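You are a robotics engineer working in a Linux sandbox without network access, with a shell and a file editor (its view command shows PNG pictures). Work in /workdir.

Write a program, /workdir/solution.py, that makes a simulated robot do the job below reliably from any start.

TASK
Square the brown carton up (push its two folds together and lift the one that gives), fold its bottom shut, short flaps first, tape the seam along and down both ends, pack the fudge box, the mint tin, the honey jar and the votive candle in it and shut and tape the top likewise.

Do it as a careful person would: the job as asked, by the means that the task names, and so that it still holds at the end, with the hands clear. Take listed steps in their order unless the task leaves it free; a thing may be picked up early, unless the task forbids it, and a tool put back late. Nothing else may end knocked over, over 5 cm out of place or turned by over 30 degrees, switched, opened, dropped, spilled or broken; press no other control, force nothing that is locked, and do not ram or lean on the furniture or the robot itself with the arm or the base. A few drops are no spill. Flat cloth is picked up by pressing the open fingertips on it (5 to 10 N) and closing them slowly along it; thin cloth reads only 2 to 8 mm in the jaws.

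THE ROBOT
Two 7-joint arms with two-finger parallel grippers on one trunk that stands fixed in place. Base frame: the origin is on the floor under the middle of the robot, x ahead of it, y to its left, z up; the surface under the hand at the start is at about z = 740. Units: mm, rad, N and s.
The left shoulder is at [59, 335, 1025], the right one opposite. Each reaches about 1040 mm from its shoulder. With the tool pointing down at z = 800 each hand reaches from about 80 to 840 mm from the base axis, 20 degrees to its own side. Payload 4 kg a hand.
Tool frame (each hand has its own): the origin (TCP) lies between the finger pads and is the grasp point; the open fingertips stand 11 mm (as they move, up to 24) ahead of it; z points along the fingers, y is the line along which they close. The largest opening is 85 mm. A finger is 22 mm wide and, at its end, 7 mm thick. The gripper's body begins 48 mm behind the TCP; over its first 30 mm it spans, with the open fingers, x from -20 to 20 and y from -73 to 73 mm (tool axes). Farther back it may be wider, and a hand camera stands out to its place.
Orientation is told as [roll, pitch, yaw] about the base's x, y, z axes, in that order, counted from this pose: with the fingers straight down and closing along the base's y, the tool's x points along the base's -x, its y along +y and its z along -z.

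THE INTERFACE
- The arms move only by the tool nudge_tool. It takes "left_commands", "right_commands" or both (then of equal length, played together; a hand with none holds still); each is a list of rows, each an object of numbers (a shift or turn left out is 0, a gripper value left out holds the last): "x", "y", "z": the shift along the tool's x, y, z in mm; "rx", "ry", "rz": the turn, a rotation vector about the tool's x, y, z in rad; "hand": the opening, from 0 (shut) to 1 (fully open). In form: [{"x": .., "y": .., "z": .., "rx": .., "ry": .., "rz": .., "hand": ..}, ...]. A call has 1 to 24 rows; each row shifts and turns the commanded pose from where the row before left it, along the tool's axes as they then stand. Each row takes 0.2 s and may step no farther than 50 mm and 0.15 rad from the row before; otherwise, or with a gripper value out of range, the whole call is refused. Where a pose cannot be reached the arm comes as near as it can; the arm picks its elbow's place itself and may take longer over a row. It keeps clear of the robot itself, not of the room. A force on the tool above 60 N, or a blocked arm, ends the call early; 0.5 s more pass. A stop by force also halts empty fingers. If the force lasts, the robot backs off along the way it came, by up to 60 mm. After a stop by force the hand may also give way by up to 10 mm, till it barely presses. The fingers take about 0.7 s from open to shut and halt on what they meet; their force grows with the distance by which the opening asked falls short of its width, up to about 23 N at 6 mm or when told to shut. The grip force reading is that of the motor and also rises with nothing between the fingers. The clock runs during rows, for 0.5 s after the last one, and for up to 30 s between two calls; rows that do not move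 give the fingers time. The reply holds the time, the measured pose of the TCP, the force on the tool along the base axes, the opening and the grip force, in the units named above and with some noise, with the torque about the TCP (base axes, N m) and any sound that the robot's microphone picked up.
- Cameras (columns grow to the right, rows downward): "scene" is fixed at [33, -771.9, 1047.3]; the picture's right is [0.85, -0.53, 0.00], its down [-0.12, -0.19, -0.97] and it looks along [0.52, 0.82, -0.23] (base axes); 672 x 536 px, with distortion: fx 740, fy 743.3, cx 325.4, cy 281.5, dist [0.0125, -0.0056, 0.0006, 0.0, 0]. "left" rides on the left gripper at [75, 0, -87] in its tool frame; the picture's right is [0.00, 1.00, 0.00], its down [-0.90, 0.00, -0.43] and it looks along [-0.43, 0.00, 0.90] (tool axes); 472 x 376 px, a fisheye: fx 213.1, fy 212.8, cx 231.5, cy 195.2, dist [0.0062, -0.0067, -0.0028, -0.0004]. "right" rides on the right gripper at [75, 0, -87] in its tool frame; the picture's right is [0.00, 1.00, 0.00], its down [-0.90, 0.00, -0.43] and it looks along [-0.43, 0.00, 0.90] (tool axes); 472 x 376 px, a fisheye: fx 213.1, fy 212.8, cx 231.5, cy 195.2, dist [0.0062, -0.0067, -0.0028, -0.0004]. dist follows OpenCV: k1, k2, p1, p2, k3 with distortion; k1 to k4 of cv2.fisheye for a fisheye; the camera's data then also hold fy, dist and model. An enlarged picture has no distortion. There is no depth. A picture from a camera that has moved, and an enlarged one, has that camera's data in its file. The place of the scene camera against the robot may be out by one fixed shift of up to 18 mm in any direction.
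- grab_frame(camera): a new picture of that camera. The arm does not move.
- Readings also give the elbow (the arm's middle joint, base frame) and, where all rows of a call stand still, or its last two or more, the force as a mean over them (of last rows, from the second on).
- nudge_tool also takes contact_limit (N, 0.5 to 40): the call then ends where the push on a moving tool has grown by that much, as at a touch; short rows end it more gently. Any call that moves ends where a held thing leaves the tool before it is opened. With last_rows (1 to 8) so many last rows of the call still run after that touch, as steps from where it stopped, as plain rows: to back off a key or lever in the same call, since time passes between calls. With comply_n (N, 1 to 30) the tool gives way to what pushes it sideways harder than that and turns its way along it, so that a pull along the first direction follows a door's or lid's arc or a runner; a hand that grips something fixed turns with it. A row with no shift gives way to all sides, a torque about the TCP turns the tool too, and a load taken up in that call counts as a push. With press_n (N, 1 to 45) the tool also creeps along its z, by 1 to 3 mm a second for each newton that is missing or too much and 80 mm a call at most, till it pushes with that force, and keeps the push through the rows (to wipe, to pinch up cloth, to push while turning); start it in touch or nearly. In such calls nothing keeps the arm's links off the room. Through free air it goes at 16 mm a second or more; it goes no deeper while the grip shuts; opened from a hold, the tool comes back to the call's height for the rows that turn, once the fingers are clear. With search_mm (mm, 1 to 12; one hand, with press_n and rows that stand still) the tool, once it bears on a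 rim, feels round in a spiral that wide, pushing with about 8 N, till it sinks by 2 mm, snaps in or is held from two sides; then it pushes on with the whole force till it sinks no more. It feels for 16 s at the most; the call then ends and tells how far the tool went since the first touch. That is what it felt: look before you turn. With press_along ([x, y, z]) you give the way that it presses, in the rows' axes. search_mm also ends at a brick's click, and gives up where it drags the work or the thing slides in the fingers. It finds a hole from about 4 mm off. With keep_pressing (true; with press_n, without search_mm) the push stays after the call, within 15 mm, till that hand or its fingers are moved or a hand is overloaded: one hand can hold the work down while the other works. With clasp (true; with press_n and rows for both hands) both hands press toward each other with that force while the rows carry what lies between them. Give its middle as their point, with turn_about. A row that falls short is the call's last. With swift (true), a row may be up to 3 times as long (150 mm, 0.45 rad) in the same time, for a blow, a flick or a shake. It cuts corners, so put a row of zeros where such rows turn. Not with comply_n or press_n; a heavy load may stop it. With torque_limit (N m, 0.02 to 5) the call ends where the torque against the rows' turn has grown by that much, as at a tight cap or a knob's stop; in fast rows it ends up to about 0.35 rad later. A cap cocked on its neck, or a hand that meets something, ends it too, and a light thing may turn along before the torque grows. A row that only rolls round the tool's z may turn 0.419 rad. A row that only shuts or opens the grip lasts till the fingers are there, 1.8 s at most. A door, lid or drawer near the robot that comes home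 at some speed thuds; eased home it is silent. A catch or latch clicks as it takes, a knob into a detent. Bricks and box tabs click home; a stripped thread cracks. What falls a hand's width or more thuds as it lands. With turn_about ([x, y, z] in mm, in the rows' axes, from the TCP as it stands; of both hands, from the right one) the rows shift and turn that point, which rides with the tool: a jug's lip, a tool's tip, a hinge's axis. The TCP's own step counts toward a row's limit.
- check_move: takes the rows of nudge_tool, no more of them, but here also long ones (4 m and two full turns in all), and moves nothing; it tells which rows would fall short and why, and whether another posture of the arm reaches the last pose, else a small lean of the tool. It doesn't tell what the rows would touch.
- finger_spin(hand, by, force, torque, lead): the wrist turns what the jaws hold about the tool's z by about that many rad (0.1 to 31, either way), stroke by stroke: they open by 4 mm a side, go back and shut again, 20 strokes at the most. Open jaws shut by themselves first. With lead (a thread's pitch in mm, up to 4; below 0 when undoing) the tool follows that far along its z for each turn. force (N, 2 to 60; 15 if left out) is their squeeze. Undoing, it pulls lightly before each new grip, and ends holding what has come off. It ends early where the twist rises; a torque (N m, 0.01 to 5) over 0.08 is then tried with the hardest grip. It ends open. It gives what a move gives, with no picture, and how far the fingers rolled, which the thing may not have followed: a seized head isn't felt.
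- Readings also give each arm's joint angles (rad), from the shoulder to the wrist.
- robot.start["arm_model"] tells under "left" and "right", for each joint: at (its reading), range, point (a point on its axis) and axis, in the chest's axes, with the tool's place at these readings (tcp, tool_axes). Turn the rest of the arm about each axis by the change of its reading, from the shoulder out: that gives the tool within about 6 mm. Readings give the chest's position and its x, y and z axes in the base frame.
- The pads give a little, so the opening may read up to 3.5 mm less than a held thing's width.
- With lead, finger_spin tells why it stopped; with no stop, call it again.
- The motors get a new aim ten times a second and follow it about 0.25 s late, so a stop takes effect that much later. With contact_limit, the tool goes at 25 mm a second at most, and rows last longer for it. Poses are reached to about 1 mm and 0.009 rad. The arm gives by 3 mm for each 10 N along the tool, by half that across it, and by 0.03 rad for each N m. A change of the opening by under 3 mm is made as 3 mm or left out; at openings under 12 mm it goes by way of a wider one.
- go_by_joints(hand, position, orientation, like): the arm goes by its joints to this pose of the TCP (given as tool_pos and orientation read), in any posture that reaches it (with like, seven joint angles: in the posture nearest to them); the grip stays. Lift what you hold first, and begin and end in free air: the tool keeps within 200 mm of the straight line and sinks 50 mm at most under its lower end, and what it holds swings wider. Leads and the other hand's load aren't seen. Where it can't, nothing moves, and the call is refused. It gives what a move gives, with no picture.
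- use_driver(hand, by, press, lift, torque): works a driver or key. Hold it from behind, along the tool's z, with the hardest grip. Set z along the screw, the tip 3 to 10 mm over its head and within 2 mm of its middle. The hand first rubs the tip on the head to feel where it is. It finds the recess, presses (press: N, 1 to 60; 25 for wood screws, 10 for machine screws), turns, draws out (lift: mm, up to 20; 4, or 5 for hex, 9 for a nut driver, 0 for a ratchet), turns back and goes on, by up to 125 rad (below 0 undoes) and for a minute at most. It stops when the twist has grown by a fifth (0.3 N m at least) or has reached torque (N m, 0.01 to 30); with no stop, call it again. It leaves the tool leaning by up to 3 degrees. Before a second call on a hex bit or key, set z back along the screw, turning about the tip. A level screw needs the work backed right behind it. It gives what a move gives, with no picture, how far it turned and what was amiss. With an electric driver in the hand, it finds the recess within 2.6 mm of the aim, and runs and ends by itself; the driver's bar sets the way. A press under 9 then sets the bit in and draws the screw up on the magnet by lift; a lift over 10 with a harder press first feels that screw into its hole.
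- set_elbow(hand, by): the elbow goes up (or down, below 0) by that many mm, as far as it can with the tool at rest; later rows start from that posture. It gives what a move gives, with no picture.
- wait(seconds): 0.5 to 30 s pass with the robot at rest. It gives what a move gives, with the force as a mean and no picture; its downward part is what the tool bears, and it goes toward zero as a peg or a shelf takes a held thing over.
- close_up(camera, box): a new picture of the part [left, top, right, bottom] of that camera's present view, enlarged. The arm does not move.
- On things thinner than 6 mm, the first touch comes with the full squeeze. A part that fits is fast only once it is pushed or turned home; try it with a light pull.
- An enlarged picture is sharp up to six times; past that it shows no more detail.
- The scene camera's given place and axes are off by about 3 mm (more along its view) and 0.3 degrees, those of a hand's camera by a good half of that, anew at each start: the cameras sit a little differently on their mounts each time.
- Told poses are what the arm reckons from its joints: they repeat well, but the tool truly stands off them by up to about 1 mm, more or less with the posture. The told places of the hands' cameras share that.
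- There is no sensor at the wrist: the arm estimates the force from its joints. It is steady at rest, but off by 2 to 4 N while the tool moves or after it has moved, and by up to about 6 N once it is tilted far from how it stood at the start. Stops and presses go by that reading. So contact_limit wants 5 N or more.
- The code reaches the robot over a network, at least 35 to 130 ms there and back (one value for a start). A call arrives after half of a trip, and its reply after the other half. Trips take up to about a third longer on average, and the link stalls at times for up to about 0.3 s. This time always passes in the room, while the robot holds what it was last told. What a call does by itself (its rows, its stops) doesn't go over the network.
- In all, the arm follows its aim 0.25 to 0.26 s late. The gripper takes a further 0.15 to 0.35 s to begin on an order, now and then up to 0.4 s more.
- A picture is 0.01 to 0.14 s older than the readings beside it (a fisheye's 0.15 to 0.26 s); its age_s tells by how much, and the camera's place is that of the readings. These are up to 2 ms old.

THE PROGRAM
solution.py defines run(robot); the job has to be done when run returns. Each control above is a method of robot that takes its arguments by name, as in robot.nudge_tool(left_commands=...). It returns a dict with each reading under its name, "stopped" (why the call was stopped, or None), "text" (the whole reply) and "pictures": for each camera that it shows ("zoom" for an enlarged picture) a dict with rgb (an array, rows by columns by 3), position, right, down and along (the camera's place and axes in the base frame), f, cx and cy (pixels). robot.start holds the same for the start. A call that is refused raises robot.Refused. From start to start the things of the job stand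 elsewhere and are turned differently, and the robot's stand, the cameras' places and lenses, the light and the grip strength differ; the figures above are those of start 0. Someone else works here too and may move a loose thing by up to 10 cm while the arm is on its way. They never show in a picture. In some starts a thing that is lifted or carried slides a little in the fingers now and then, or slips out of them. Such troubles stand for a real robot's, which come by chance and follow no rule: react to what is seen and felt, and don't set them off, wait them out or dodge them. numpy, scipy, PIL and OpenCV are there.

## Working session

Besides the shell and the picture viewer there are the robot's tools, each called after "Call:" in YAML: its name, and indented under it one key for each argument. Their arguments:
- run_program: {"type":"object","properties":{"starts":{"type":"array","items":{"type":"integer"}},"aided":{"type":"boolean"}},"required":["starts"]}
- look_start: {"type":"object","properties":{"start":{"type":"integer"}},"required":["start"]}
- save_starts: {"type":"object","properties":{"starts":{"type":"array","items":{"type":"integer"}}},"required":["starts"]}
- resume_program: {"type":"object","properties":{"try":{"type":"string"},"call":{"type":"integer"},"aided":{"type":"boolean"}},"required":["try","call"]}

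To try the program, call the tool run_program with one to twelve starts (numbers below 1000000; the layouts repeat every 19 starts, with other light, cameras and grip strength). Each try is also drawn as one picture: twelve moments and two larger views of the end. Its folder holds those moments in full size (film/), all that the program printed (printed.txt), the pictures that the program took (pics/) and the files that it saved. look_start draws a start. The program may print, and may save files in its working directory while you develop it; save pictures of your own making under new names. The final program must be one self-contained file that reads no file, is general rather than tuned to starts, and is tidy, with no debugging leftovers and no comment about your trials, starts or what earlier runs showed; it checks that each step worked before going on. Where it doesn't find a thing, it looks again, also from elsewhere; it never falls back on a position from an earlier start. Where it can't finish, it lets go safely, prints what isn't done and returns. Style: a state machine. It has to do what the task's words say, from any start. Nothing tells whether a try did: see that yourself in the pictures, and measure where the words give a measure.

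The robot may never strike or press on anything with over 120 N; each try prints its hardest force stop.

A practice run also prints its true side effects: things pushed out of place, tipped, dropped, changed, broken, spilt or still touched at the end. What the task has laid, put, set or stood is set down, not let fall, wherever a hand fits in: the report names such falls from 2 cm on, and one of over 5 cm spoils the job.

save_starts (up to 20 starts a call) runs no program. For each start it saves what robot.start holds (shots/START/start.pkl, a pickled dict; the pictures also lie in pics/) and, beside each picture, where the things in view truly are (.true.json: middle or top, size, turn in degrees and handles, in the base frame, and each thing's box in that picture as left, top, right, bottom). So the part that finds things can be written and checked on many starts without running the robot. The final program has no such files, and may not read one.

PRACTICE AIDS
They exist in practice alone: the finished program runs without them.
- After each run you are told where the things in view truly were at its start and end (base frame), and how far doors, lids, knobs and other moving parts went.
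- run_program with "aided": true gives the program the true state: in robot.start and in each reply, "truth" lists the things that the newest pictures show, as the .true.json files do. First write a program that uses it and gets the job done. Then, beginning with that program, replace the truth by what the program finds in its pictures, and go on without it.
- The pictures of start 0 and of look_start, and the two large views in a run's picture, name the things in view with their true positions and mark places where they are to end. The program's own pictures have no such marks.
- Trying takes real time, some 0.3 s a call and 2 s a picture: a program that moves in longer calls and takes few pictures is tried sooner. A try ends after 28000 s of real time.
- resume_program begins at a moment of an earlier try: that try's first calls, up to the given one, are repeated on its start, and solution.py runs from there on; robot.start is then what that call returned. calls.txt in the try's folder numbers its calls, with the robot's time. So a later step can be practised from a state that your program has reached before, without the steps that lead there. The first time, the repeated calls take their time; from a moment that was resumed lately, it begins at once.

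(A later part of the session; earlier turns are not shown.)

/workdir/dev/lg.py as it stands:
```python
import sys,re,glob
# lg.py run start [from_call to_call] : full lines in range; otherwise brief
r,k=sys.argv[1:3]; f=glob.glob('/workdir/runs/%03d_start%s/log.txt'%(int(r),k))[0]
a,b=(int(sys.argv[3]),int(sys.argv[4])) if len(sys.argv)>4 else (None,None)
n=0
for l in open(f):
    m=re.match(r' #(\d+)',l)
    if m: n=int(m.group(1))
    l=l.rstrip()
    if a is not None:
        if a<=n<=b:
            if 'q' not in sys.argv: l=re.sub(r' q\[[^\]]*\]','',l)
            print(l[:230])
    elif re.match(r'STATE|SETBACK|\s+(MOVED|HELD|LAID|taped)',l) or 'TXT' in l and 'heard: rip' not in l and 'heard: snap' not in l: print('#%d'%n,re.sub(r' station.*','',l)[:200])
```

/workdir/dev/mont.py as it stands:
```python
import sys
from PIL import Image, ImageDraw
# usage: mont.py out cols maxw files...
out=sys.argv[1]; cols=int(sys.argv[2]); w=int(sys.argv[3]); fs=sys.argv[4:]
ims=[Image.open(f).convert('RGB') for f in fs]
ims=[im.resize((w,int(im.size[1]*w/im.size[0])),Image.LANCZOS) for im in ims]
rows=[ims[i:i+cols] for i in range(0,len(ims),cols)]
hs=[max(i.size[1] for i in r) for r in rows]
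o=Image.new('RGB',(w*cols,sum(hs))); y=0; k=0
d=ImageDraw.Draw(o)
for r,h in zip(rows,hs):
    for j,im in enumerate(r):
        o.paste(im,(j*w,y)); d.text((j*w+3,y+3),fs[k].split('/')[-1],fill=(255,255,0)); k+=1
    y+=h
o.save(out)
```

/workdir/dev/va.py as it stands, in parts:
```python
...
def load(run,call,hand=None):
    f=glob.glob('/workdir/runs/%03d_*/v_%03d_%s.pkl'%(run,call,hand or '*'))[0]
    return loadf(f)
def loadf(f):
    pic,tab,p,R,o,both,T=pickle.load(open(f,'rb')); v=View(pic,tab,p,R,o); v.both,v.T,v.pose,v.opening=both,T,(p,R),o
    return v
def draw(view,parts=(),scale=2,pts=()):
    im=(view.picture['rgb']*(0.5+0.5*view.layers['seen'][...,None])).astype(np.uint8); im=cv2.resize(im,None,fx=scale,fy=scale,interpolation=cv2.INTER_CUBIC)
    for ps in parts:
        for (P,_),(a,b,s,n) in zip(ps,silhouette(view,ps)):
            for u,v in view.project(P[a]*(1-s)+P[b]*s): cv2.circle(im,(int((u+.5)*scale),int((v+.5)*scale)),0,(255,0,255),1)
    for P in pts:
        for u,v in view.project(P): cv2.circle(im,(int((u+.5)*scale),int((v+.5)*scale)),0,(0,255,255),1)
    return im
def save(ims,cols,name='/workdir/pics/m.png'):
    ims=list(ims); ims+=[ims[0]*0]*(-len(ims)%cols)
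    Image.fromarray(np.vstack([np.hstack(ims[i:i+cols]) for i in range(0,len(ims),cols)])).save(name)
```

View /workdir/runs/048_start0/film.png

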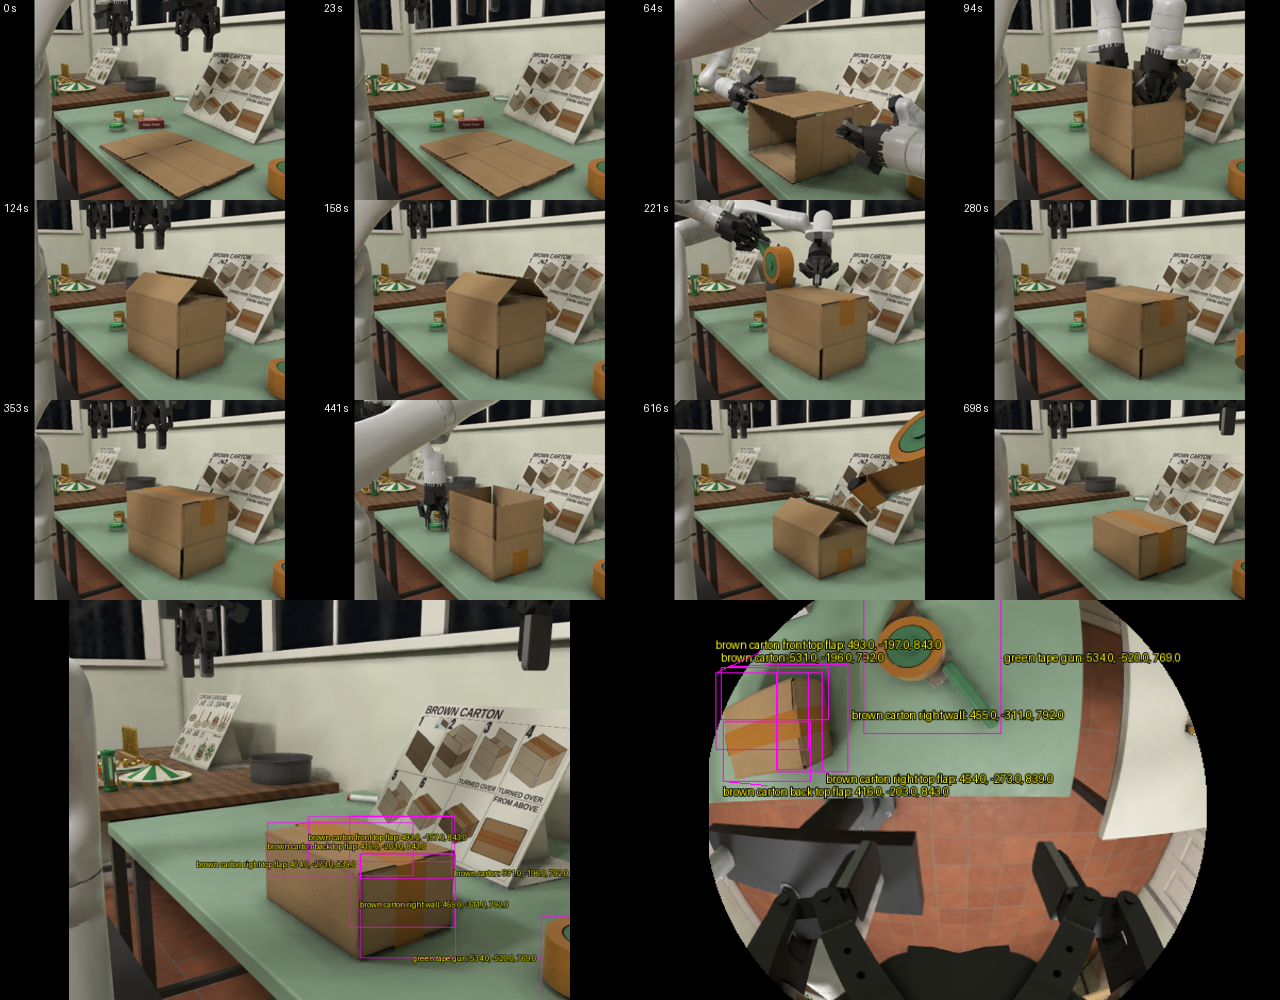

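```bash
cd /workdir; python3 dev/lg.py 48 0 4 10 | grep -v "^ #.*pic"; python3 dev/lg.py 48 0 84 131; python3 dev/lg.py 48 8 4 10;  cd dev; python3 -c "
from va import *
fs=['048_start0/v_008_left','048_start0/v_008_right','048_start8/v_008_left','048_start8/v_008_right','048_start0/v_125_right','048_start0/v_131_left','048_start0/v_131_right']
save([draw(loadf('/workdir/runs/%s.pkl'%f),scale=1) for f in fs],4)"
```

```text
   fit flat_shape [ 438.6 -193.7    4. ] s0.79 d [0.2 0.2 0.1]
   fit gun_shape [ 529.3 -514.1   35.4] s0.76 d [0.3 0.3 0.2]
   fit good_shape [536.3  70.4 -24.7] s0.90 d [0.5 0.4 0.6]
   fit good_shape [414.1 101.    8.7] s0.51 d [ 0.9  0.8 12.8]
   fit good_shape [460.6 183.9  -0.1] s1.00 d [ 0.5  0.5 12.1]
   fit good_shape [541.5 174.6   3.3] s1.00 d [ 0.7  0.4 12. ]
STATE square_up bottom call 4 carton [ 438.6 -193.7    4. ] station [ 440. -200.    0.]
 #5 t12 square_up:921  L F[0 1 1] e[0 -1 0] g0 R F[0 1 -0] e[-0 -1 -1] g0
   fit flat_shape [ 434.7 -190.9    3.7] s0.63 d [0.5 0.3 0.2]
   fit flat_shape [ 369.8 -140.2  -87.2] s0.41 d [0.6 0.7 0.3]
SETBACK Setback('the flat carton is not where it was')
 #10 t18 rise:811  L F[1 0 -0] e[-0 1 1] g0 C(436 -193 746) y4 t0 rw=2
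 #85 pic right C(442 -198 866) y4 t90 fb=51 lb=90 rb=91 rw=87
   fit gun_shape [ 528.7 -522.5   36.3] s0.87 d [1.1 0.7 0.4]
 #86 t161 take_gun:1095  R F[0 0 -0] e[0 0 -1] g55 C(442 -198 866) y4 t90 fb=51 lb=90 rb=91 rw=87
 #88 pic right C(442 -198 866) y4 t90 fb=51 lb=90 rb=91 rw=87
   fit gun_shape [ 527.1 -525.4   35.3] s0.92 d [1.1 0.9 0.6]
 #89 t164 take_gun:1100  R F[1 1 -1] e[0 0 -0] g22 C(442 -198 866) y4 t90 fb=51 lb=90 rb=91 rw=87
    HELD green tape gun [-56.6  17.9  57.8] tilt 46
 #91 t167 take_gun:1105  R F[-1 -0 -5] e[0 0 -1] g22 C(442 -198 866) y4 t90 bb=49 fb=51 lb=90 rb=91 rw=87
 #92 t173 take_gun:1106  R F[-0 0 -5] e[0 -0 0] g22 C(442 -198 866) y4 t90 bb=49 fb=51 lb=90 rb=91 rw=87
 #93 t174 take_gun:1106  R F[-0 -1 -6] e[0 -1 0] g22 C(442 -198 866) y4 t90 bb=49 fb=51 lb=90 rb=91 rw=87
 #94 t177 measure_gun:1130  L F[-1 3 -2] e[-0 0 0] g85 R F[2 -2 -6] e[-1 0 -1] g22 C(442 -198 866) y4 t90 bb=49 fb=51 lb=90 rb=91 rw=87
 #96 pic left C(442 -198 866) y4 t90 bb=49 fb=51 lb=90 rb=91 rw=87
   fit held_gun_shape [-54.7  17.4  60.7  45.4] s0.56 d [0.4 0.8 0.4 0.2]
 #97 t182 lay_tape:1172  L F[0 -4 2] e[-0 -0 0] g75 R F[-1 -0 1] e[1 -0 0] g22 C(442 -198 866) y4 t90 bb=49 fb=51 lb=90 rb=91 rw=87
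 #98 t188 lay_tape:1175  L F[-1 4 15] e[1 -1 11] g26 C(443 -198 866) y4 t90 bb=90 fb=90 lb=90 rb=91 rw=87
 #99 t189 lay_tape:1179  R F[1 -2 1] e[-1 -0 0] g22 C(443 -198 866) y4 t90 bb=90 fb=90 lb=90 rb=91 rw=87
 #100 t190 lay_tape:1180  R F[2 -8 1] e[-1 -5 1] g22 C(443 -198 866) y4 t90 bb=90 fb=90 lb=90 rb=91 rw=87
    TXT heard: rip
 #101 t192 lay_tape:1182  R F[0 -6 -3] e[-1 -4 1] g22 C(443 -198 866) y4 t90 bb=90 fb=90 lb=90 rb=91 rw=87
    TXT heard: rip
    HELD green tape gun [-56.7  21.4  56.6] tilt 91
 #102 t195 lay_tape:1185  R F[1 -15 16] e[-0 -11 9] g23 C(444 -198 866) y4 t90 bb=90 fb=90 lb=91 rb=93 rw=87
    TXT heard: rip
 #103 t196 lay_tape:1188  R F[2 -15 12] e[0 -10 8] g23 C(444 -198 866) y4 t90 bb=90 fb=90 lb=91 rb=93 rw=87
 #104 t197 lay_tape:1188  R F[3 -14 9] e[0 -9 6] g23 C(444 -198 866) y4 t90 bb=90 fb=90 lb=91 rb=93 rw=87
    HELD green tape gun [-56.2  17.7  58.3] tilt 90
 #105 t198 lay_tape:1188  R F[0 1 -0] e[-1 1 -1] g22 C(444 -198 866) y4 t90 bb=90 fb=90 lb=91 rb=93 rw=87
 #106 t199 lay_tape:1189  R F[1 -0 -3] e[-1 -0 -0] g22 C(444 -198 866) y4 t90 bb=90 fb=90 lb=91 rb=93 rw=87
 #107 t202 lay_tape:1190  L F[2 0 -0] e[1 1 0] g0 C(442 -198 866) y4 t90 bb=90 fb=90 lb=90 rb=92 rw=87
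 #108 t203 lay_tape:1191  L F[2 4 15] e[1 0 11] g0 C(443 -198 866) y4 t90 bb=90 fb=90 lb=90 rb=92 rw=87
 #109 t210 lay_tape:1192  R F[2 -0 -2] e[-0 -1 -0] g22 C(443 -198 866) y4 t90 bb=90 fb=90 lb=90 rb=92 rw=87
    TXT heard: snap
 #110 t216 lay_tape:1193  R F[4 1 1] e[0 -0 -1] g22 C(443 -198 866) y4 t90 bb=90 fb=90 lb=90 rb=92 rw=87
    HELD green tape gun [-59.1  14.9  55.9] tilt 90
 #111 t218 lay_tape:1195  R F[0 4 2] e[-1 3 0] g23 C(444 -202 866) y6 t90 bb=90 fb=90 lb=90 rb=92 rw=87
    TXT heard: rip
 #112 t219 lay_tape:1196  R F[1 8 1] e[-1 4 -0] g24 C(444 -202 866) y6 t90 bb=90 fb=90 lb=90 rb=92 rw=87
    TXT heard: rip
 #113 t221 lay_tape:1197  R F[3 5 1] e[-1 4 -0] g24 C(444 -202 866) y6 t90 bb=90 fb=90 lb=90 rb=92 rw=87
    TXT heard: rip
 #114 t223 lay_tape:1199  R F[2 2 1] e[-0 -0 -1] g22 C(444 -202 866) y6 t90 bb=90 fb=90 lb=90 rb=92 rw=87
    TXT heard: snap
 #115 t227 lay_tape:1203  R F[2 1 -2] e[-0 2 1] g22 C(444 -202 866) y6 t90 bb=90 fb=90 lb=90 rb=92 rw=87
 #116 t228 lay_tape:1204  L F[2 0 -2] e[0 0 0] g0 C(444 -200 866) y6 t90 bb=90 fb=90 lb=90 rb=92 rw=87
    HELD green tape gun [-56.7  17.7  57.9] tilt 45
 #117 t234 return_gun:1110  R F[-2 1 -1] e[-0 -0 1] g22 C(444 -200 866) y6 t90 bb=90 fb=90 lb=90 rb=92 rw=87
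 #118 t236 return_gun:1110  R F[-2 1 1] e[-0 0 1] g22 C(444 -200 866) y6 t90 bb=90 fb=90 lb=90 rb=92 rw=87
    HELD green tape gun [-68.   17.3   9.2] tilt 1
 #119 t240 return_gun:1111  R F[-1 1 5] e[0 -1 2] g22 C(444 -200 866) y6 t90 bb=90 fb=90 lb=90 rb=92 rw=87
    LAID green tape gun None [ 529. -525.  769.] yaw 36.0 tilt 0
 #120 t241 return_gun:1113  R F[0 3 5] e[0 -0 2] g55 C(444 -200 866) y6 t90 bb=90 fb=90 lb=90 rb=92 rw=87
 #122 t245 return_gun:1114  R F[-1 1 3] e[-0 -0 1] g55 C(444 -200 866) y6 t90 bb=90 fb=90 lb=90 rb=92 rw=87
STATE check_tape bottom call 122 carton [ 444.3 -198.7    4.2] station [ 440. -200.    0.]
 #123 t249 locate:833  L F[-1 0 -0] e[1 1 0] g85 R F[-2 1 3] e[-0 0 1] g85 C(444 -200 866) y6 t90 bb=90 fb=90 lb=90 rb=92 rw=87
 #125 pic right C(444 -200 866) y6 t90 bb=90 fb=90 lb=90 rb=92 rw=87
   fit roof_shape [ 446.1 -201.3    4.8   80.6   80.4] s0.82 d [0.2 0.2 0.2 1.1 1.1]
 #127 pic right C(444 -200 866) y6 t90 bb=90 fb=90 lb=90 rb=92 rw=87
 #128 t254 check_tape:1220  L F[1 1 -0] e[-1 -0 -0] g85 R F[-2 -1 2] e[1 1 0] g85 C(444 -200 866) y6 t90 bb=90 fb=90 lb=90 rb=92 rw=87
 #130 pic left C(444 -200 866) y6 t90 bb=90 fb=90 lb=90 rb=92 rw=87
 #131 pic right C(444 -200 866) y6 t90 bb=90 fb=90 lb=90 rb=92 rw=87
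   taped 0.05
SETBACK Setback('the tape does not lie on the seam')
 #4 pic right  y0 t0
   fit flat_shape [ 388.1 -149.9   -0.4] s0.72 d [0.2 0.2 0.1]
   fit gun_shape [ 391.  -490.7    9.5] s0.76 d [0.3 0.2 0.2]
   fit good_shape [567.5 152.7  19.6] s0.85 d [0.5 0.4 0.7]
   fit good_shape [377.9 174.1   4.5] s0.58 d [ 1.   0.8 13. ]
   fit good_shape [491.8 274.3  -5.7] s1.00 d [ 0.5  0.4 11.3]
   fit good_shape [242.5 198.    0.2] s0.93 d [ 0.5  0.4 11.6]
STATE square_up bottom call 4 carton [ 388.1 -149.9   -0.4] station [ 440. -200.    0.]
 #5 t14 square_up:921  L F[-2 -2 1] e[0 -0 -1] g0 R F[0 1 1] e[-1 -1 -1] g0  y0 t0
 #7 pic left  y0 t0
 #8 pic right C(385 -150 746) y0 t0 rw=2
   fit flat_shape [ 384.4 -147.8   -0.4] s0.58 d [0.5 0.3 0.2]
   fit flat_shape [442.4 -97.   88.6] s0.42 d [0.6 0.6 0.3]
SETBACK Setback('the flat carton is not where it was')
 #10 t20 rise:811  L F[1 0 1] e[1 -0 0] g0 C(385 -150 746) y0 t0 rw=2
```

View /workdir/pics/m.png

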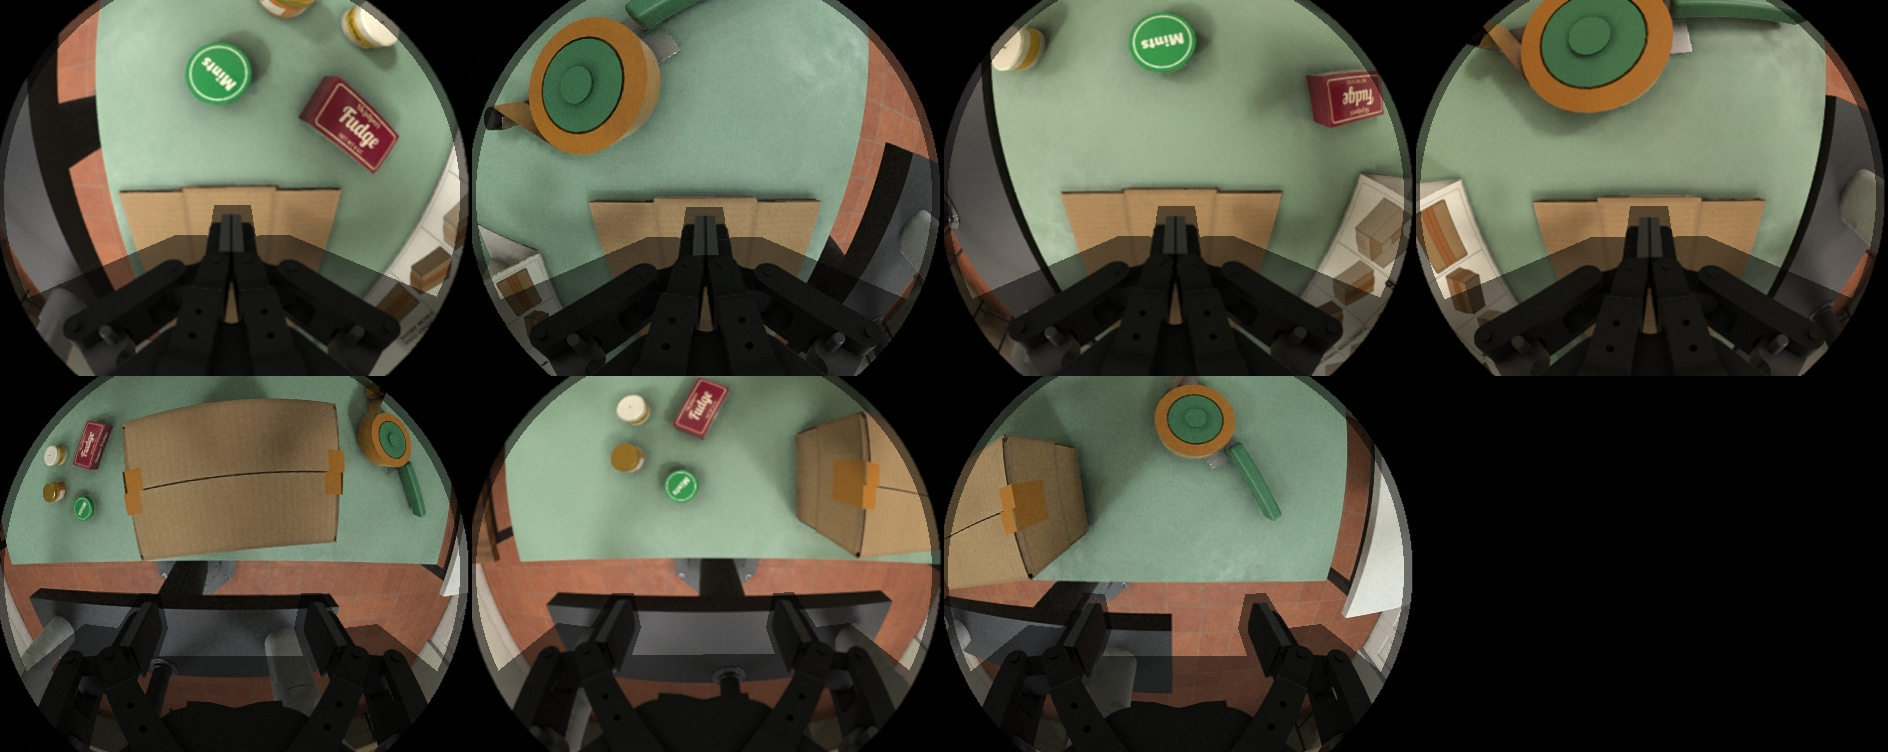

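```bash
cd /workdir; python3 dev/lg.py 48 3 52 76 q | grep -v "pic "; python3 dev/lg.py 48 6 | sed -n 6,30p;  grep held_gun runs/048_start*/log.txt | cut -c1-120; python3 dev/mont.py pics/m.png 3 620 $(ls runs/048_start6/fit*held* | head -2) $(ls runs/048_start0/fit*held* | head -1) $(ls runs/048_start8/fit*flat* | sed -n 3,5p)
```

```text
   fit roof_shape [ 440.5 -199.9   -1.    -2.5    0.8] s0.92 d [0.7 0.3 0.1 0.7 0.6]
 #53 t107 fold_long:1061  L F[-0 -1 1] e[1 1 -0] g0 q[0.3 0.9 -0.9 0.7 0.3 1.3 -0.8] R F[1 3 2] e[-0 0 0] g0 q[-0.5 -0.1 -0.3 2.0 -0.5 1.4 -2.8] C(442 -200 866) y-1 t90 lb=92 rb=92 rw=89
   fit roof_shape [ 441.1 -198.7   -2.2   -0.2   -0.6] s0.91 d [0.2 0.2 0.1 0.5 0.5]
 #57 t109 fold_long:1063  L F[1 -1 -0] e[0 1 1] g0 q[0.3 0.9 -0.9 1.0 0.3 1.1 -0.9] R F[1 -1 -2] e[-0 0 0] g0 q[-0.5 0.1 -0.3 2.1 -0.6 1.1 -2.7] C(442 -200 866) y-1 t90 lb=92 rb=92 rw=89
 #58 t112 fold_long:1064  L F[5 -2 5] e[4 -1 5] g0 q[0.2 0.9 -0.9 1.3 0.2 0.9 -0.9] R F[-4 -2 6] e[-0 1 2] g0 q[-0.5 0.3 -0.4 2.1 -0.6 0.8 -2.6] C(440 -199 866) y6 t90 bb=88 fb=90 lb=92 rb=92 rw=87
 #60 t119 fold_long:1066  L F[1 -1 -1] e[-0 -0 -0] g0 q[0.4 0.9 -0.9 0.7 0.2 1.4 -0.8] R F[1 -0 -1] e[-1 -0 1] g0 q[-0.6 -0.1 -0.4 1.9 -0.6 1.3 -2.8] C(440 -199 866) y6 t90 bb=50 fb=51 lb=92 rb=92 rw=87
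 #61 t124 locate:833  L F[1 0 1] e[-0 0 1] g85 q[-0.3 0.2 -1.0 1.6 0.2 1.4 -0.7] R F[1 -2 -2] e[0 -0 1] g85 q[-0.3 0.1 -0.7 1.8 0.1 1.3 -0.5] C(440 -199 866) y6 t90 bb=50 fb=51 lb=92 rb=92 rw=87
   fit roof_shape [ 441.9 -198.3    6.    51.4   51.5] s0.86 d [0.1 0.4 0.1 0.6 0.6]
STATE tape bottom call 63 carton [ 441.9 -198.3    6. ] station [ 440. -200.    0.]
 #64 t130 take_gun:1085  L F[-1 1 -0] e[-0 1 1] g85 q[-0.3 0.2 -1.0 1.6 0.2 1.4 -0.7] R F[2 0 2] e[-0 -1 0] g55 q[-0.4 0.4 -0.0 1.5 0.0 1.2 -2.7]  y6 t90 bb=50 fb=51 lb=92 rb=92
 #65 t131 take_gun:1085  L F[-1 0 0] e[-0 0 1] g85 q[-0.3 0.2 -1.0 1.6 0.2 1.4 -0.7] R F[1 4 2] e[-1 0 1] g55 q[-0.4 0.5 -0.0 1.6 0.0 1.1 -2.7]  y6 t90 bb=50 fb=51 lb=92 rb=92
   fit gun_shape [ 559.5 -504.3    3.7] s0.72 d [0.5 0.3 0.2]
 #68 t137 take_gun:1095  R F[0 -5 -1] e[0 0 -0] g55 q[-0.5 0.6 -0.0 1.7 0.0 0.8 -2.7] C(440 -199 866) y6 t90 bb=50 lb=92 rb=92 rw=87
   fit gun_shape [ 557.4 -506.2    2.7] s0.81 d [0.7 0.8 0.4]
 #71 t141 take_gun:1095  R F[-1 -4 -2] e[0 0 -1] g55 q[-0.5 0.7 -0.0 1.8 0.0 0.7 -2.7] C(440 -199 866) y6 t90 bb=50 lb=92 rb=92 rw=87
   fit gun_shape [ 557.7 -505.9    2.8] s0.90 d [0.9 1.1 0.6]
 #74 t144 take_gun:1100  R F[0 -4 -2] e[0 0 0] g22 q[-0.5 0.7 -0.0 1.8 0.0 0.7 -2.7]  y6 t90 bb=50 fb=51 lb=92 rb=92
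    HELD green tape gun [-65.4  16.4   6.9] tilt 0
 #76 t147 take_gun:1105  R F[-2 -2 -6] e[0 -1 -0] g22 q[-0.5 0.5 -0.0 1.6 0.0 1.1 -2.7]  y6 t90 bb=50 fb=51 lb=92 rb=92
#52 STATE tape bottom call 52 carton [ 440.8 -200.6    4.7]
#62     HELD green tape gun [-66.4  17.4   5.6] tilt 0
#72 SETBACK Setback('the gun is not seen in the hand')
#78     LAID green tape gun None [ 440. -541.  769.] yaw 11.0 tilt 0
#81 STATE tape bottom call 81 carton [ 440.8 -200.6    4.7]
#91     HELD green tape gun [-67.5  17.5   6.9] tilt 1
#103     TXT right hand out of reach, approached as far as the arm can: row 1 (row 1: joint 4, 7 at its end (1 is at the shoulder); short by 5.0 mm and 0.0 rad)
#103 SETBACK Setback('right hand out of reach, approached as far as the arm can: row 1 (row 1: joint 4, 7 at its end (1 is at the shoulder); short by 5.0 mm and 0.0 rad)')
#106     TXT stopped in row 5 (left hand): the held thing left the tool; the commanded pose is now the measured one
#111     LAID green tape gun None [ 439. -541.  769.] yaw 11.0 tilt 0
#114 STATE tape bottom call 114 carton [ 440.8 -200.6    4.7]
#124     HELD green tape gun [-66.7  17.3   6.6] tilt 0
#134 SETBACK Setback('the gun is not seen in the hand')
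#140     LAID green tape gun None [ 441. -541.  769.] yaw 12.0 tilt 0
#143 STATE tape bottom call 143 carton [ 440.8 -200.6    4.7]
#153     HELD green tape gun [-66.8  17.3   7.6] tilt 1
#163 SETBACK Setback('the gun is not seen in the hand')
#169     LAID green tape gun None [ 441. -542.  769.] yaw 13.0 tilt 0
runs/048_start0/log.txt:   fit held_gun_shape [-54.7  17.4  60.7  45.4] s0.56 d [0.4 0.8 0.4 0.2]
runs/048_start0/log.txt:   fit held_gun_shape [-55.6  17.2  62.3  45.8] s0.56 d [0.4 0.8 0.4 0.2]
runs/048_start0/log.txt:   fit held_gun_shape [-51.1  17.5  66.3  48.9] s0.56 d [0.4 0.8 0.4 0.2]
runs/048_start3/log.txt:   fit held_gun_shape [-69.   17.4   8.8   0. ] s0.60 d [0.6 0.8 0.2 0.2]
runs/048_start3/log.txt:   fit held_gun_shape [-69.7  17.1   9.   -0.1] s0.58 d [0.6 0.8 0.2 0.1]
runs/048_start3/log.txt:   fit held_gun_shape [-68.8  17.4   8.2  -0.1] s0.60 d [0.6 0.8 0.2 0.2]
runs/048_start3/log.txt:   fit held_gun_shape [-69.4  17.8   9.2   0.5] s0.62 d [0.6 0.8 0.2 0.2]
runs/048_start6/log.txt:   fit held_gun_shape [-96.7  17.6   8.2  -0.1] s0.45 d [1.2 1.  0.2 0.2]
runs/048_start6/log.txt:   fit held_gun_shape [-104.2   17.5   21.3    6.5] s0.21 d [1.5 1.  0.5 0.3]
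runs/048_start6/log.txt:   fit held_gun_shape [-66.6  18.1   8.2   0.6] s0.61 d [0.5 0.8 0.2 0.2]
runs/048_start6/log.txt:   fit held_gun_shape [-90.9  17.6   8.7   0.6] s0.45 d [1.7 1.  0.2 0.2]
runs/048_start6/log.txt:   fit held_gun_shape [-113.6   17.5   21.9    6.8] s0.20 d [1.3 1.  0.5 0.3]
runs/048_start6/log.txt:   fit held_gun_shape [-92.2  17.5   8.4   0.3] s0.46 d [1.  1.  0.2 0.2]
runs/048_start6/log.txt:   fit held_gun_shape [-113.4   17.5   21.9    6.5] s0.17 d [1.3 1.  0.5 0.3]
```

View /workdir/pics/m.png

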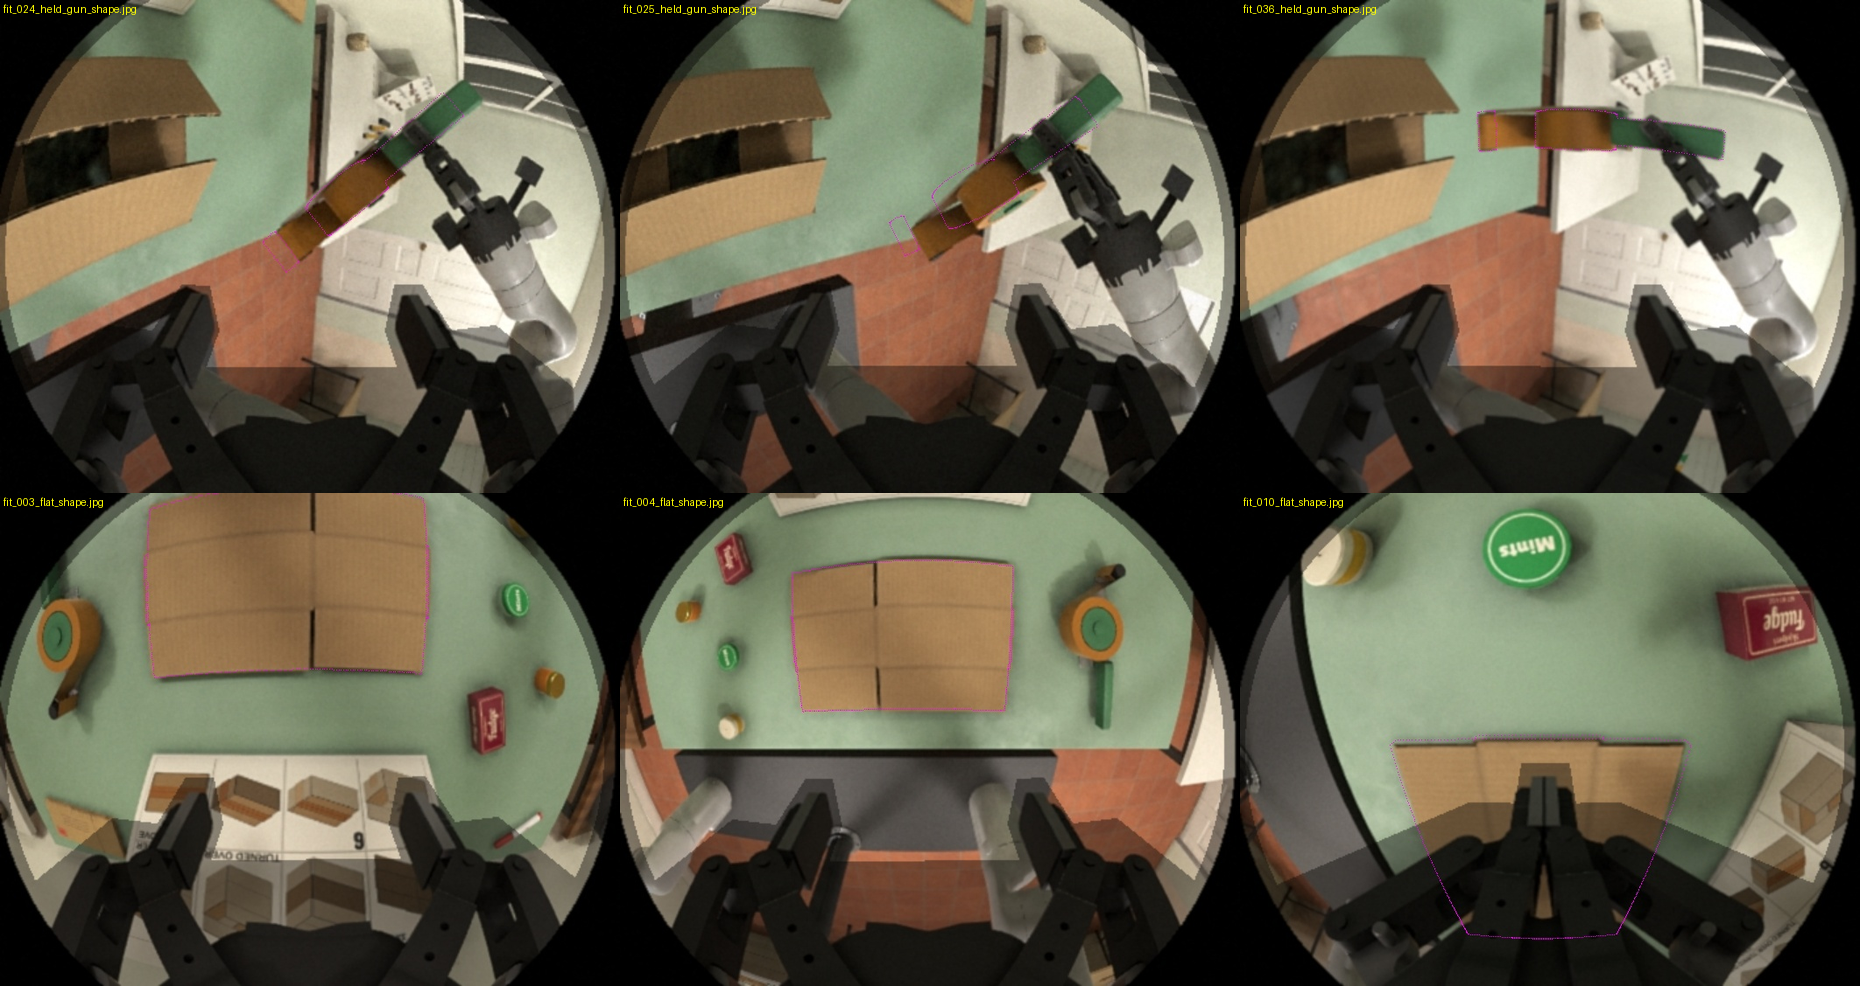

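```bash
cd /workdir; for k in 0 3 6; do echo == $k; grep -B1 -E "^   fit (tube|open|roof)" runs/048_start$k/log.txt | grep -v "^--" | sed -E 's/ (bb|fb|lb|rb|bt|ft|lt|rt)=-?[0-9]+//g' | paste - - | cut -c1-170; done; grep -E "fit (good|gun)_" runs/048_start0/log.txt | tail -17; python3 - <<'EOF'
import pickle
for k in range(19):
    s=pickle.load(open('/workdir/shots/%d/start.pkl'%k,'rb'))
    if k==0: print([x for x in s.keys()]); print(s['text'][:600])
EOF
```

```text
== 0
 #30 pic right C(435 -184 819) y4 t0 rw=87	   fit tube_shape [ 432.1 -189.3    4.1  154.6] s0.91 d [0.4 0.2 0.1 0.4]
 #34 pic right 	   fit tube_shape [ 434.9 -185.9    4.8  157.8] s0.84 d [0.3 0.4 0.4 0.1]
 #41 pic right C(440 -199 866) y0 t90 rw=88	   fit open_shape [ 442.1 -199.     0.1   -0.8] s0.92 d [0.3 0.4 0.3 0.5]
 #45 pic right C(440 -199 866) y0 t90 rw=88	   fit open_shape [ 440.6 -200.1    0.1   -1.5] s0.76 d [0.2 0.2 0.2 0.2]
 #52 pic right C(441 -199 866) y0 t90 rw=88	   fit roof_shape [ 443.1 -200.1   -1.2   -1.5   -3.1] s0.96 d [0.7 0.2 0.1 0.8 0.7]
 #56 pic right C(441 -199 866) y0 t90 rw=88	   fit roof_shape [ 441.5 -200.    -1.    -0.9    0. ] s0.82 d [0.2 0.2 0.1 0.5 0.5]
 #63 pic right C(442 -198 866) y4 t90 rw=87	   fit roof_shape [ 444.3 -198.7    4.2   49.8   50.7] s0.87 d [0.2 0.4 0.1 0.7 0.6]
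 #125 pic right C(444 -200 866) y6 t90 rw=87	   fit roof_shape [ 446.1 -201.3    4.8   80.6   80.4] s0.82 d [0.2 0.2 0.2 1.1 1.1]
 #176 pic right C(446 -201 866) y6 t90 rw=87	   fit roof_shape [ 448.  -201.8    5.    80.5   80.4] s0.81 d [0.2 0.2 0.2 1.1 1.1]
 #186 pic right 	   fit roof_shape [ 446.9 -203.4    6.6   90.3   88.9] s0.76 d [0.2 0.4 0.1 0.5 0.5]
 #196 pic right C(442 -201 792) y-1 t90 rw=87	   fit open_shape [ 444.9 -201.7   -0.8    2. ] s0.96 d [0.2 0.4 0.2 0.5]
 #212 pic right C(442 -201 792) y-1 t90 rw=87	   fit open_shape [ 444.3 -203.4   -1.5    2.9] s0.71 d [0.3 0.3 0.3 0.5]
 #235 pic right C(440 -201 792) y-1 t90 rw=87	   fit open_shape [ 440.8 -206.8   -0.7   -2.5] s0.91 d [0.3 0.7 0.3 0.9]
 #258 pic left C(440 -201 792) y-1 t90 rw=87	   fit open_shape [ 442.4 -201.2   -2.     3.6] s0.77 d [0.3 0.3 0.3 0.5]
 #281 pic left C(446 -200 792) y-2 t90 rw=87	   fit open_shape [ 448.8 -201.3   -1.8    1.8] s0.81 d [0.3 0.4 0.3 0.6]
 #291 pic right C(452 -201 792) y-1 t90 rw=87	   fit open_shape [ 455.3 -201.6   -1.6    2. ] s0.96 d [0.2 0.3 0.2 0.5]
 #295 pic right C(452 -201 792) y-1 t90 rw=87	   fit open_shape [ 453.2 -201.7   -1.2    2.2] s0.90 d [0.3 0.3 0.2 0.3]
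 #302 pic right C(453 -201 792) y-2 t90 rw=87	   fit roof_shape [ 453.1 -202.1   -0.9   -4.9    0.1] s1.00 d [0.7 0.2 0.1 0.8 0.6]
 #306 pic right C(453 -201 792) y-2 t90 rw=87	   fit roof_shape [ 452.3 -203.1   -1.4   -2.8    2.7] s0.91 d [0.2 0.2 0.1 0.5 0.5]
 #313 pic right C(454 -200 792) y0 t90 rw=87	   fit roof_shape [ 455.7 -200.3    0.3   49.2   51.2] s0.93 d [0.2 0.3 0.1 0.5 0.6]
 #359 pic right C(454 -200 792) y0 t90 rw=87	   fit roof_shape [ 455.9 -200.6    1.5   80.7   80.4] s0.83 d [0.2 0.2 0.2 1.1 1.1]
== 3
 #19 pic right C(396 -166 819) y5 t0 rw=87	   fit tube_shape [ 393.2 -168.8    5.   151.6] s0.88 d [0.4 0.2 0.1 0.4]
 #23 pic right C(396 -166 819) y5 t0 rw=87	   fit tube_shape [ 395.1 -161.5    5.6  157.3] s0.69 d [0.3 0.3 0.2 0.2]
 #30 pic right C(444 -197 819) y0 t0 rw=87	   fit tube_shape [ 440.6 -199.9    0.2  151.3] s0.96 d [0.4 0.2 0.1 0.4]
 #34 pic right 	   fit tube_shape [ 443.3 -194.1   -0.1  157.8] s0.80 d [0.3 0.4 0.4 0.1]
 #41 pic right C(441 -200 866) y0 t90 rw=90	   fit open_shape [ 441.9 -199.7   -0.1   -0.1] s0.92 d [0.2 0.3 0.2 0.4]
 #45 pic right C(441 -200 866) y0 t90 rw=90	   fit open_shape [ 440.  -202.1    0.6   -0.6] s0.70 d [0.3 0.2 0.2 0.3]
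 #52 pic right C(442 -200 866) y-1 t90 rw=89	   fit roof_shape [ 440.5 -199.9   -1.    -2.5    0.8] s0.92 d [0.7 0.3 0.1 0.7 0.6]
 #56 pic right C(442 -200 866) y-1 t90 rw=89	   fit roof_shape [ 441.1 -198.7   -2.2   -0.2   -0.6] s0.91 d [0.2 0.2 0.1 0.5 0.5]
 #63 pic right  y6 t90	   fit roof_shape [ 441.9 -198.3    6.    51.4   51.5] s0.86 d [0.1 0.4 0.1 0.6 0.6]
== 6
 #19 pic right C(435 -185 819) y0 t0 rw=87	   fit tube_shape [ 429.8 -188.7   -0.2  153. ] s0.89 d [0.5 0.2 0.2 0.4]
 #23 pic right C(435 -185 819) y0 t0 rw=87	   fit tube_shape [ 434.5 -186.2   -1.8  158.8] s0.84 d [0.3 0.4 0.3 0.1]
 #30 pic right C(441 -200 866) y0 t90 rw=89	   fit open_shape [ 441.3 -200.5    0.1   -0.7] s0.95 d [0.2 0.3 0.2 0.4]
 #34 pic right C(441 -200 866) y0 t90 rw=89	   fit open_shape [ 440.8 -200.9    0.4   -0.9] s0.75 d [0.3 0.2 0.2 0.2]
 #41 pic right C(442 -200 866) y0 t90 rw=88	   fit roof_shape [ 440.2 -201.1   -1.    -3.1   -0.9] s0.99 d [0.7 0.2 0.1 0.8 0.6]
 #45 pic right C(442 -200 866) y0 t90 rw=88	   fit roof_shape [ 441.3 -201.8   -1.5   -0.2   -0.3] s0.93 d [0.2 0.2 0.1 0.5 0.4]
 #52 pic right  y5 t90	   fit roof_shape [ 440.8 -200.6    4.7   50.1   51.1] s0.87 d [0.1 0.3 0.1 0.5 0.5]
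   fit gun_shape [ 530.3 -521.3   37.2] s0.89 d [0.9 0.7 0.4]
   fit gun_shape [ 528.1 -525.2   36.1] s0.93 d [1.  0.9 0.6]
   fit good_shape [535.2  69.7 -25.2] s0.97 d [0.4 0.3 0.6]
   fit good_shape [535.5  69.5 -25.2] s0.91 d [0.4 0.4 0.7]
   fit good_shape [535.4  69.4 -25.4] s0.96 d [0.5 0.5 1. ]
   fit good_shape [408.2 100.2  -6.5] s0.96 d [0.4 0.4 9.5]
   fit good_shape [406.9  98.9  -1.9] s0.82 d [ 0.6  0.6 11.7]
   fit good_shape [403.9  95.4  -2. ] s0.80 d [ 0.7  0.7 12.5]
   fit good_shape [460.5 184.    1.2] s0.99 d [ 0.5  0.3 10.3]
   fit good_shape [460.4 184.3   1.4] s1.00 d [ 0.5  0.4 10.9]
   fit good_shape [461.5 183.5  -7.7] s0.90 d [ 0.8  0.5 12.7]
   fit good_shape [540.4 175.   -0.9] s1.00 d [ 0.5  0.4 11.3]
   fit good_shape [540.8 174.9  -2.2] s0.99 d [ 0.6  0.4 11.9]
   fit good_shape [541.8 174.6   8.2] s0.98 d [ 0.7  0.4 11.4]
   fit gun_shape [ 535.9 -518.8   37.5] s0.68 d [0.5 0.4 0.2]
   fit gun_shape [ 535.5 -518.3   37.5] s0.81 d [0.9 0.8 0.4]
   fit gun_shape [ 532.7 -521.8   36.7] s0.92 d [1.  0.9 0.6]
['stopped', 'text', 'time_s', 'left_tool_pos', 'left_orientation', 'left_ft_force', 'left_ft_torque', 'left_width', 'left_gripper_force', 'left_joint angles', 'left_elbow', 'right_tool_pos', 'right_orientation', 'right_ft_force', 'right_ft_torque', 'right_width', 'right_gripper_force', 'right_joint angles', 'right_elbow', 'chest position', 'chest axes', 'pictures', 'arm_model']
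time_s: 0.0
left_tool_pos: [491.7, 233.1, 1044.2]
left_orientation: [0.0, 0.0, 0.003]
left_ft_force: [0.0, 0.0, 0.0]
left_ft_torque: [0.0, 0.0, 0.0]
left_width: 85.1
left_gripper_force: 0.0
left_joint angles: [-0.162, 0.384, -0.56, 1.45, 0.204, 1.365, 2.731]
left_elbow: [211.0, 361.1, 1416.0]
right_tool_pos: [499.7, -213.7, 1034.9]
right_orientation: [0.002, -0.002, 0.0]
right_ft_force: [0.0, 0.0, 0.0]
right_ft_torque: [0.0, 0.0, 0.0]
right_width: 85.1
right_gripper_force: 0.1
right_joint angles: [-0.377, 0.574, -1.086, 1.422, 0.506, 1.442, 2.438]
right_elbow: [265.1, -421.1, 1380.9]
chest pos
```

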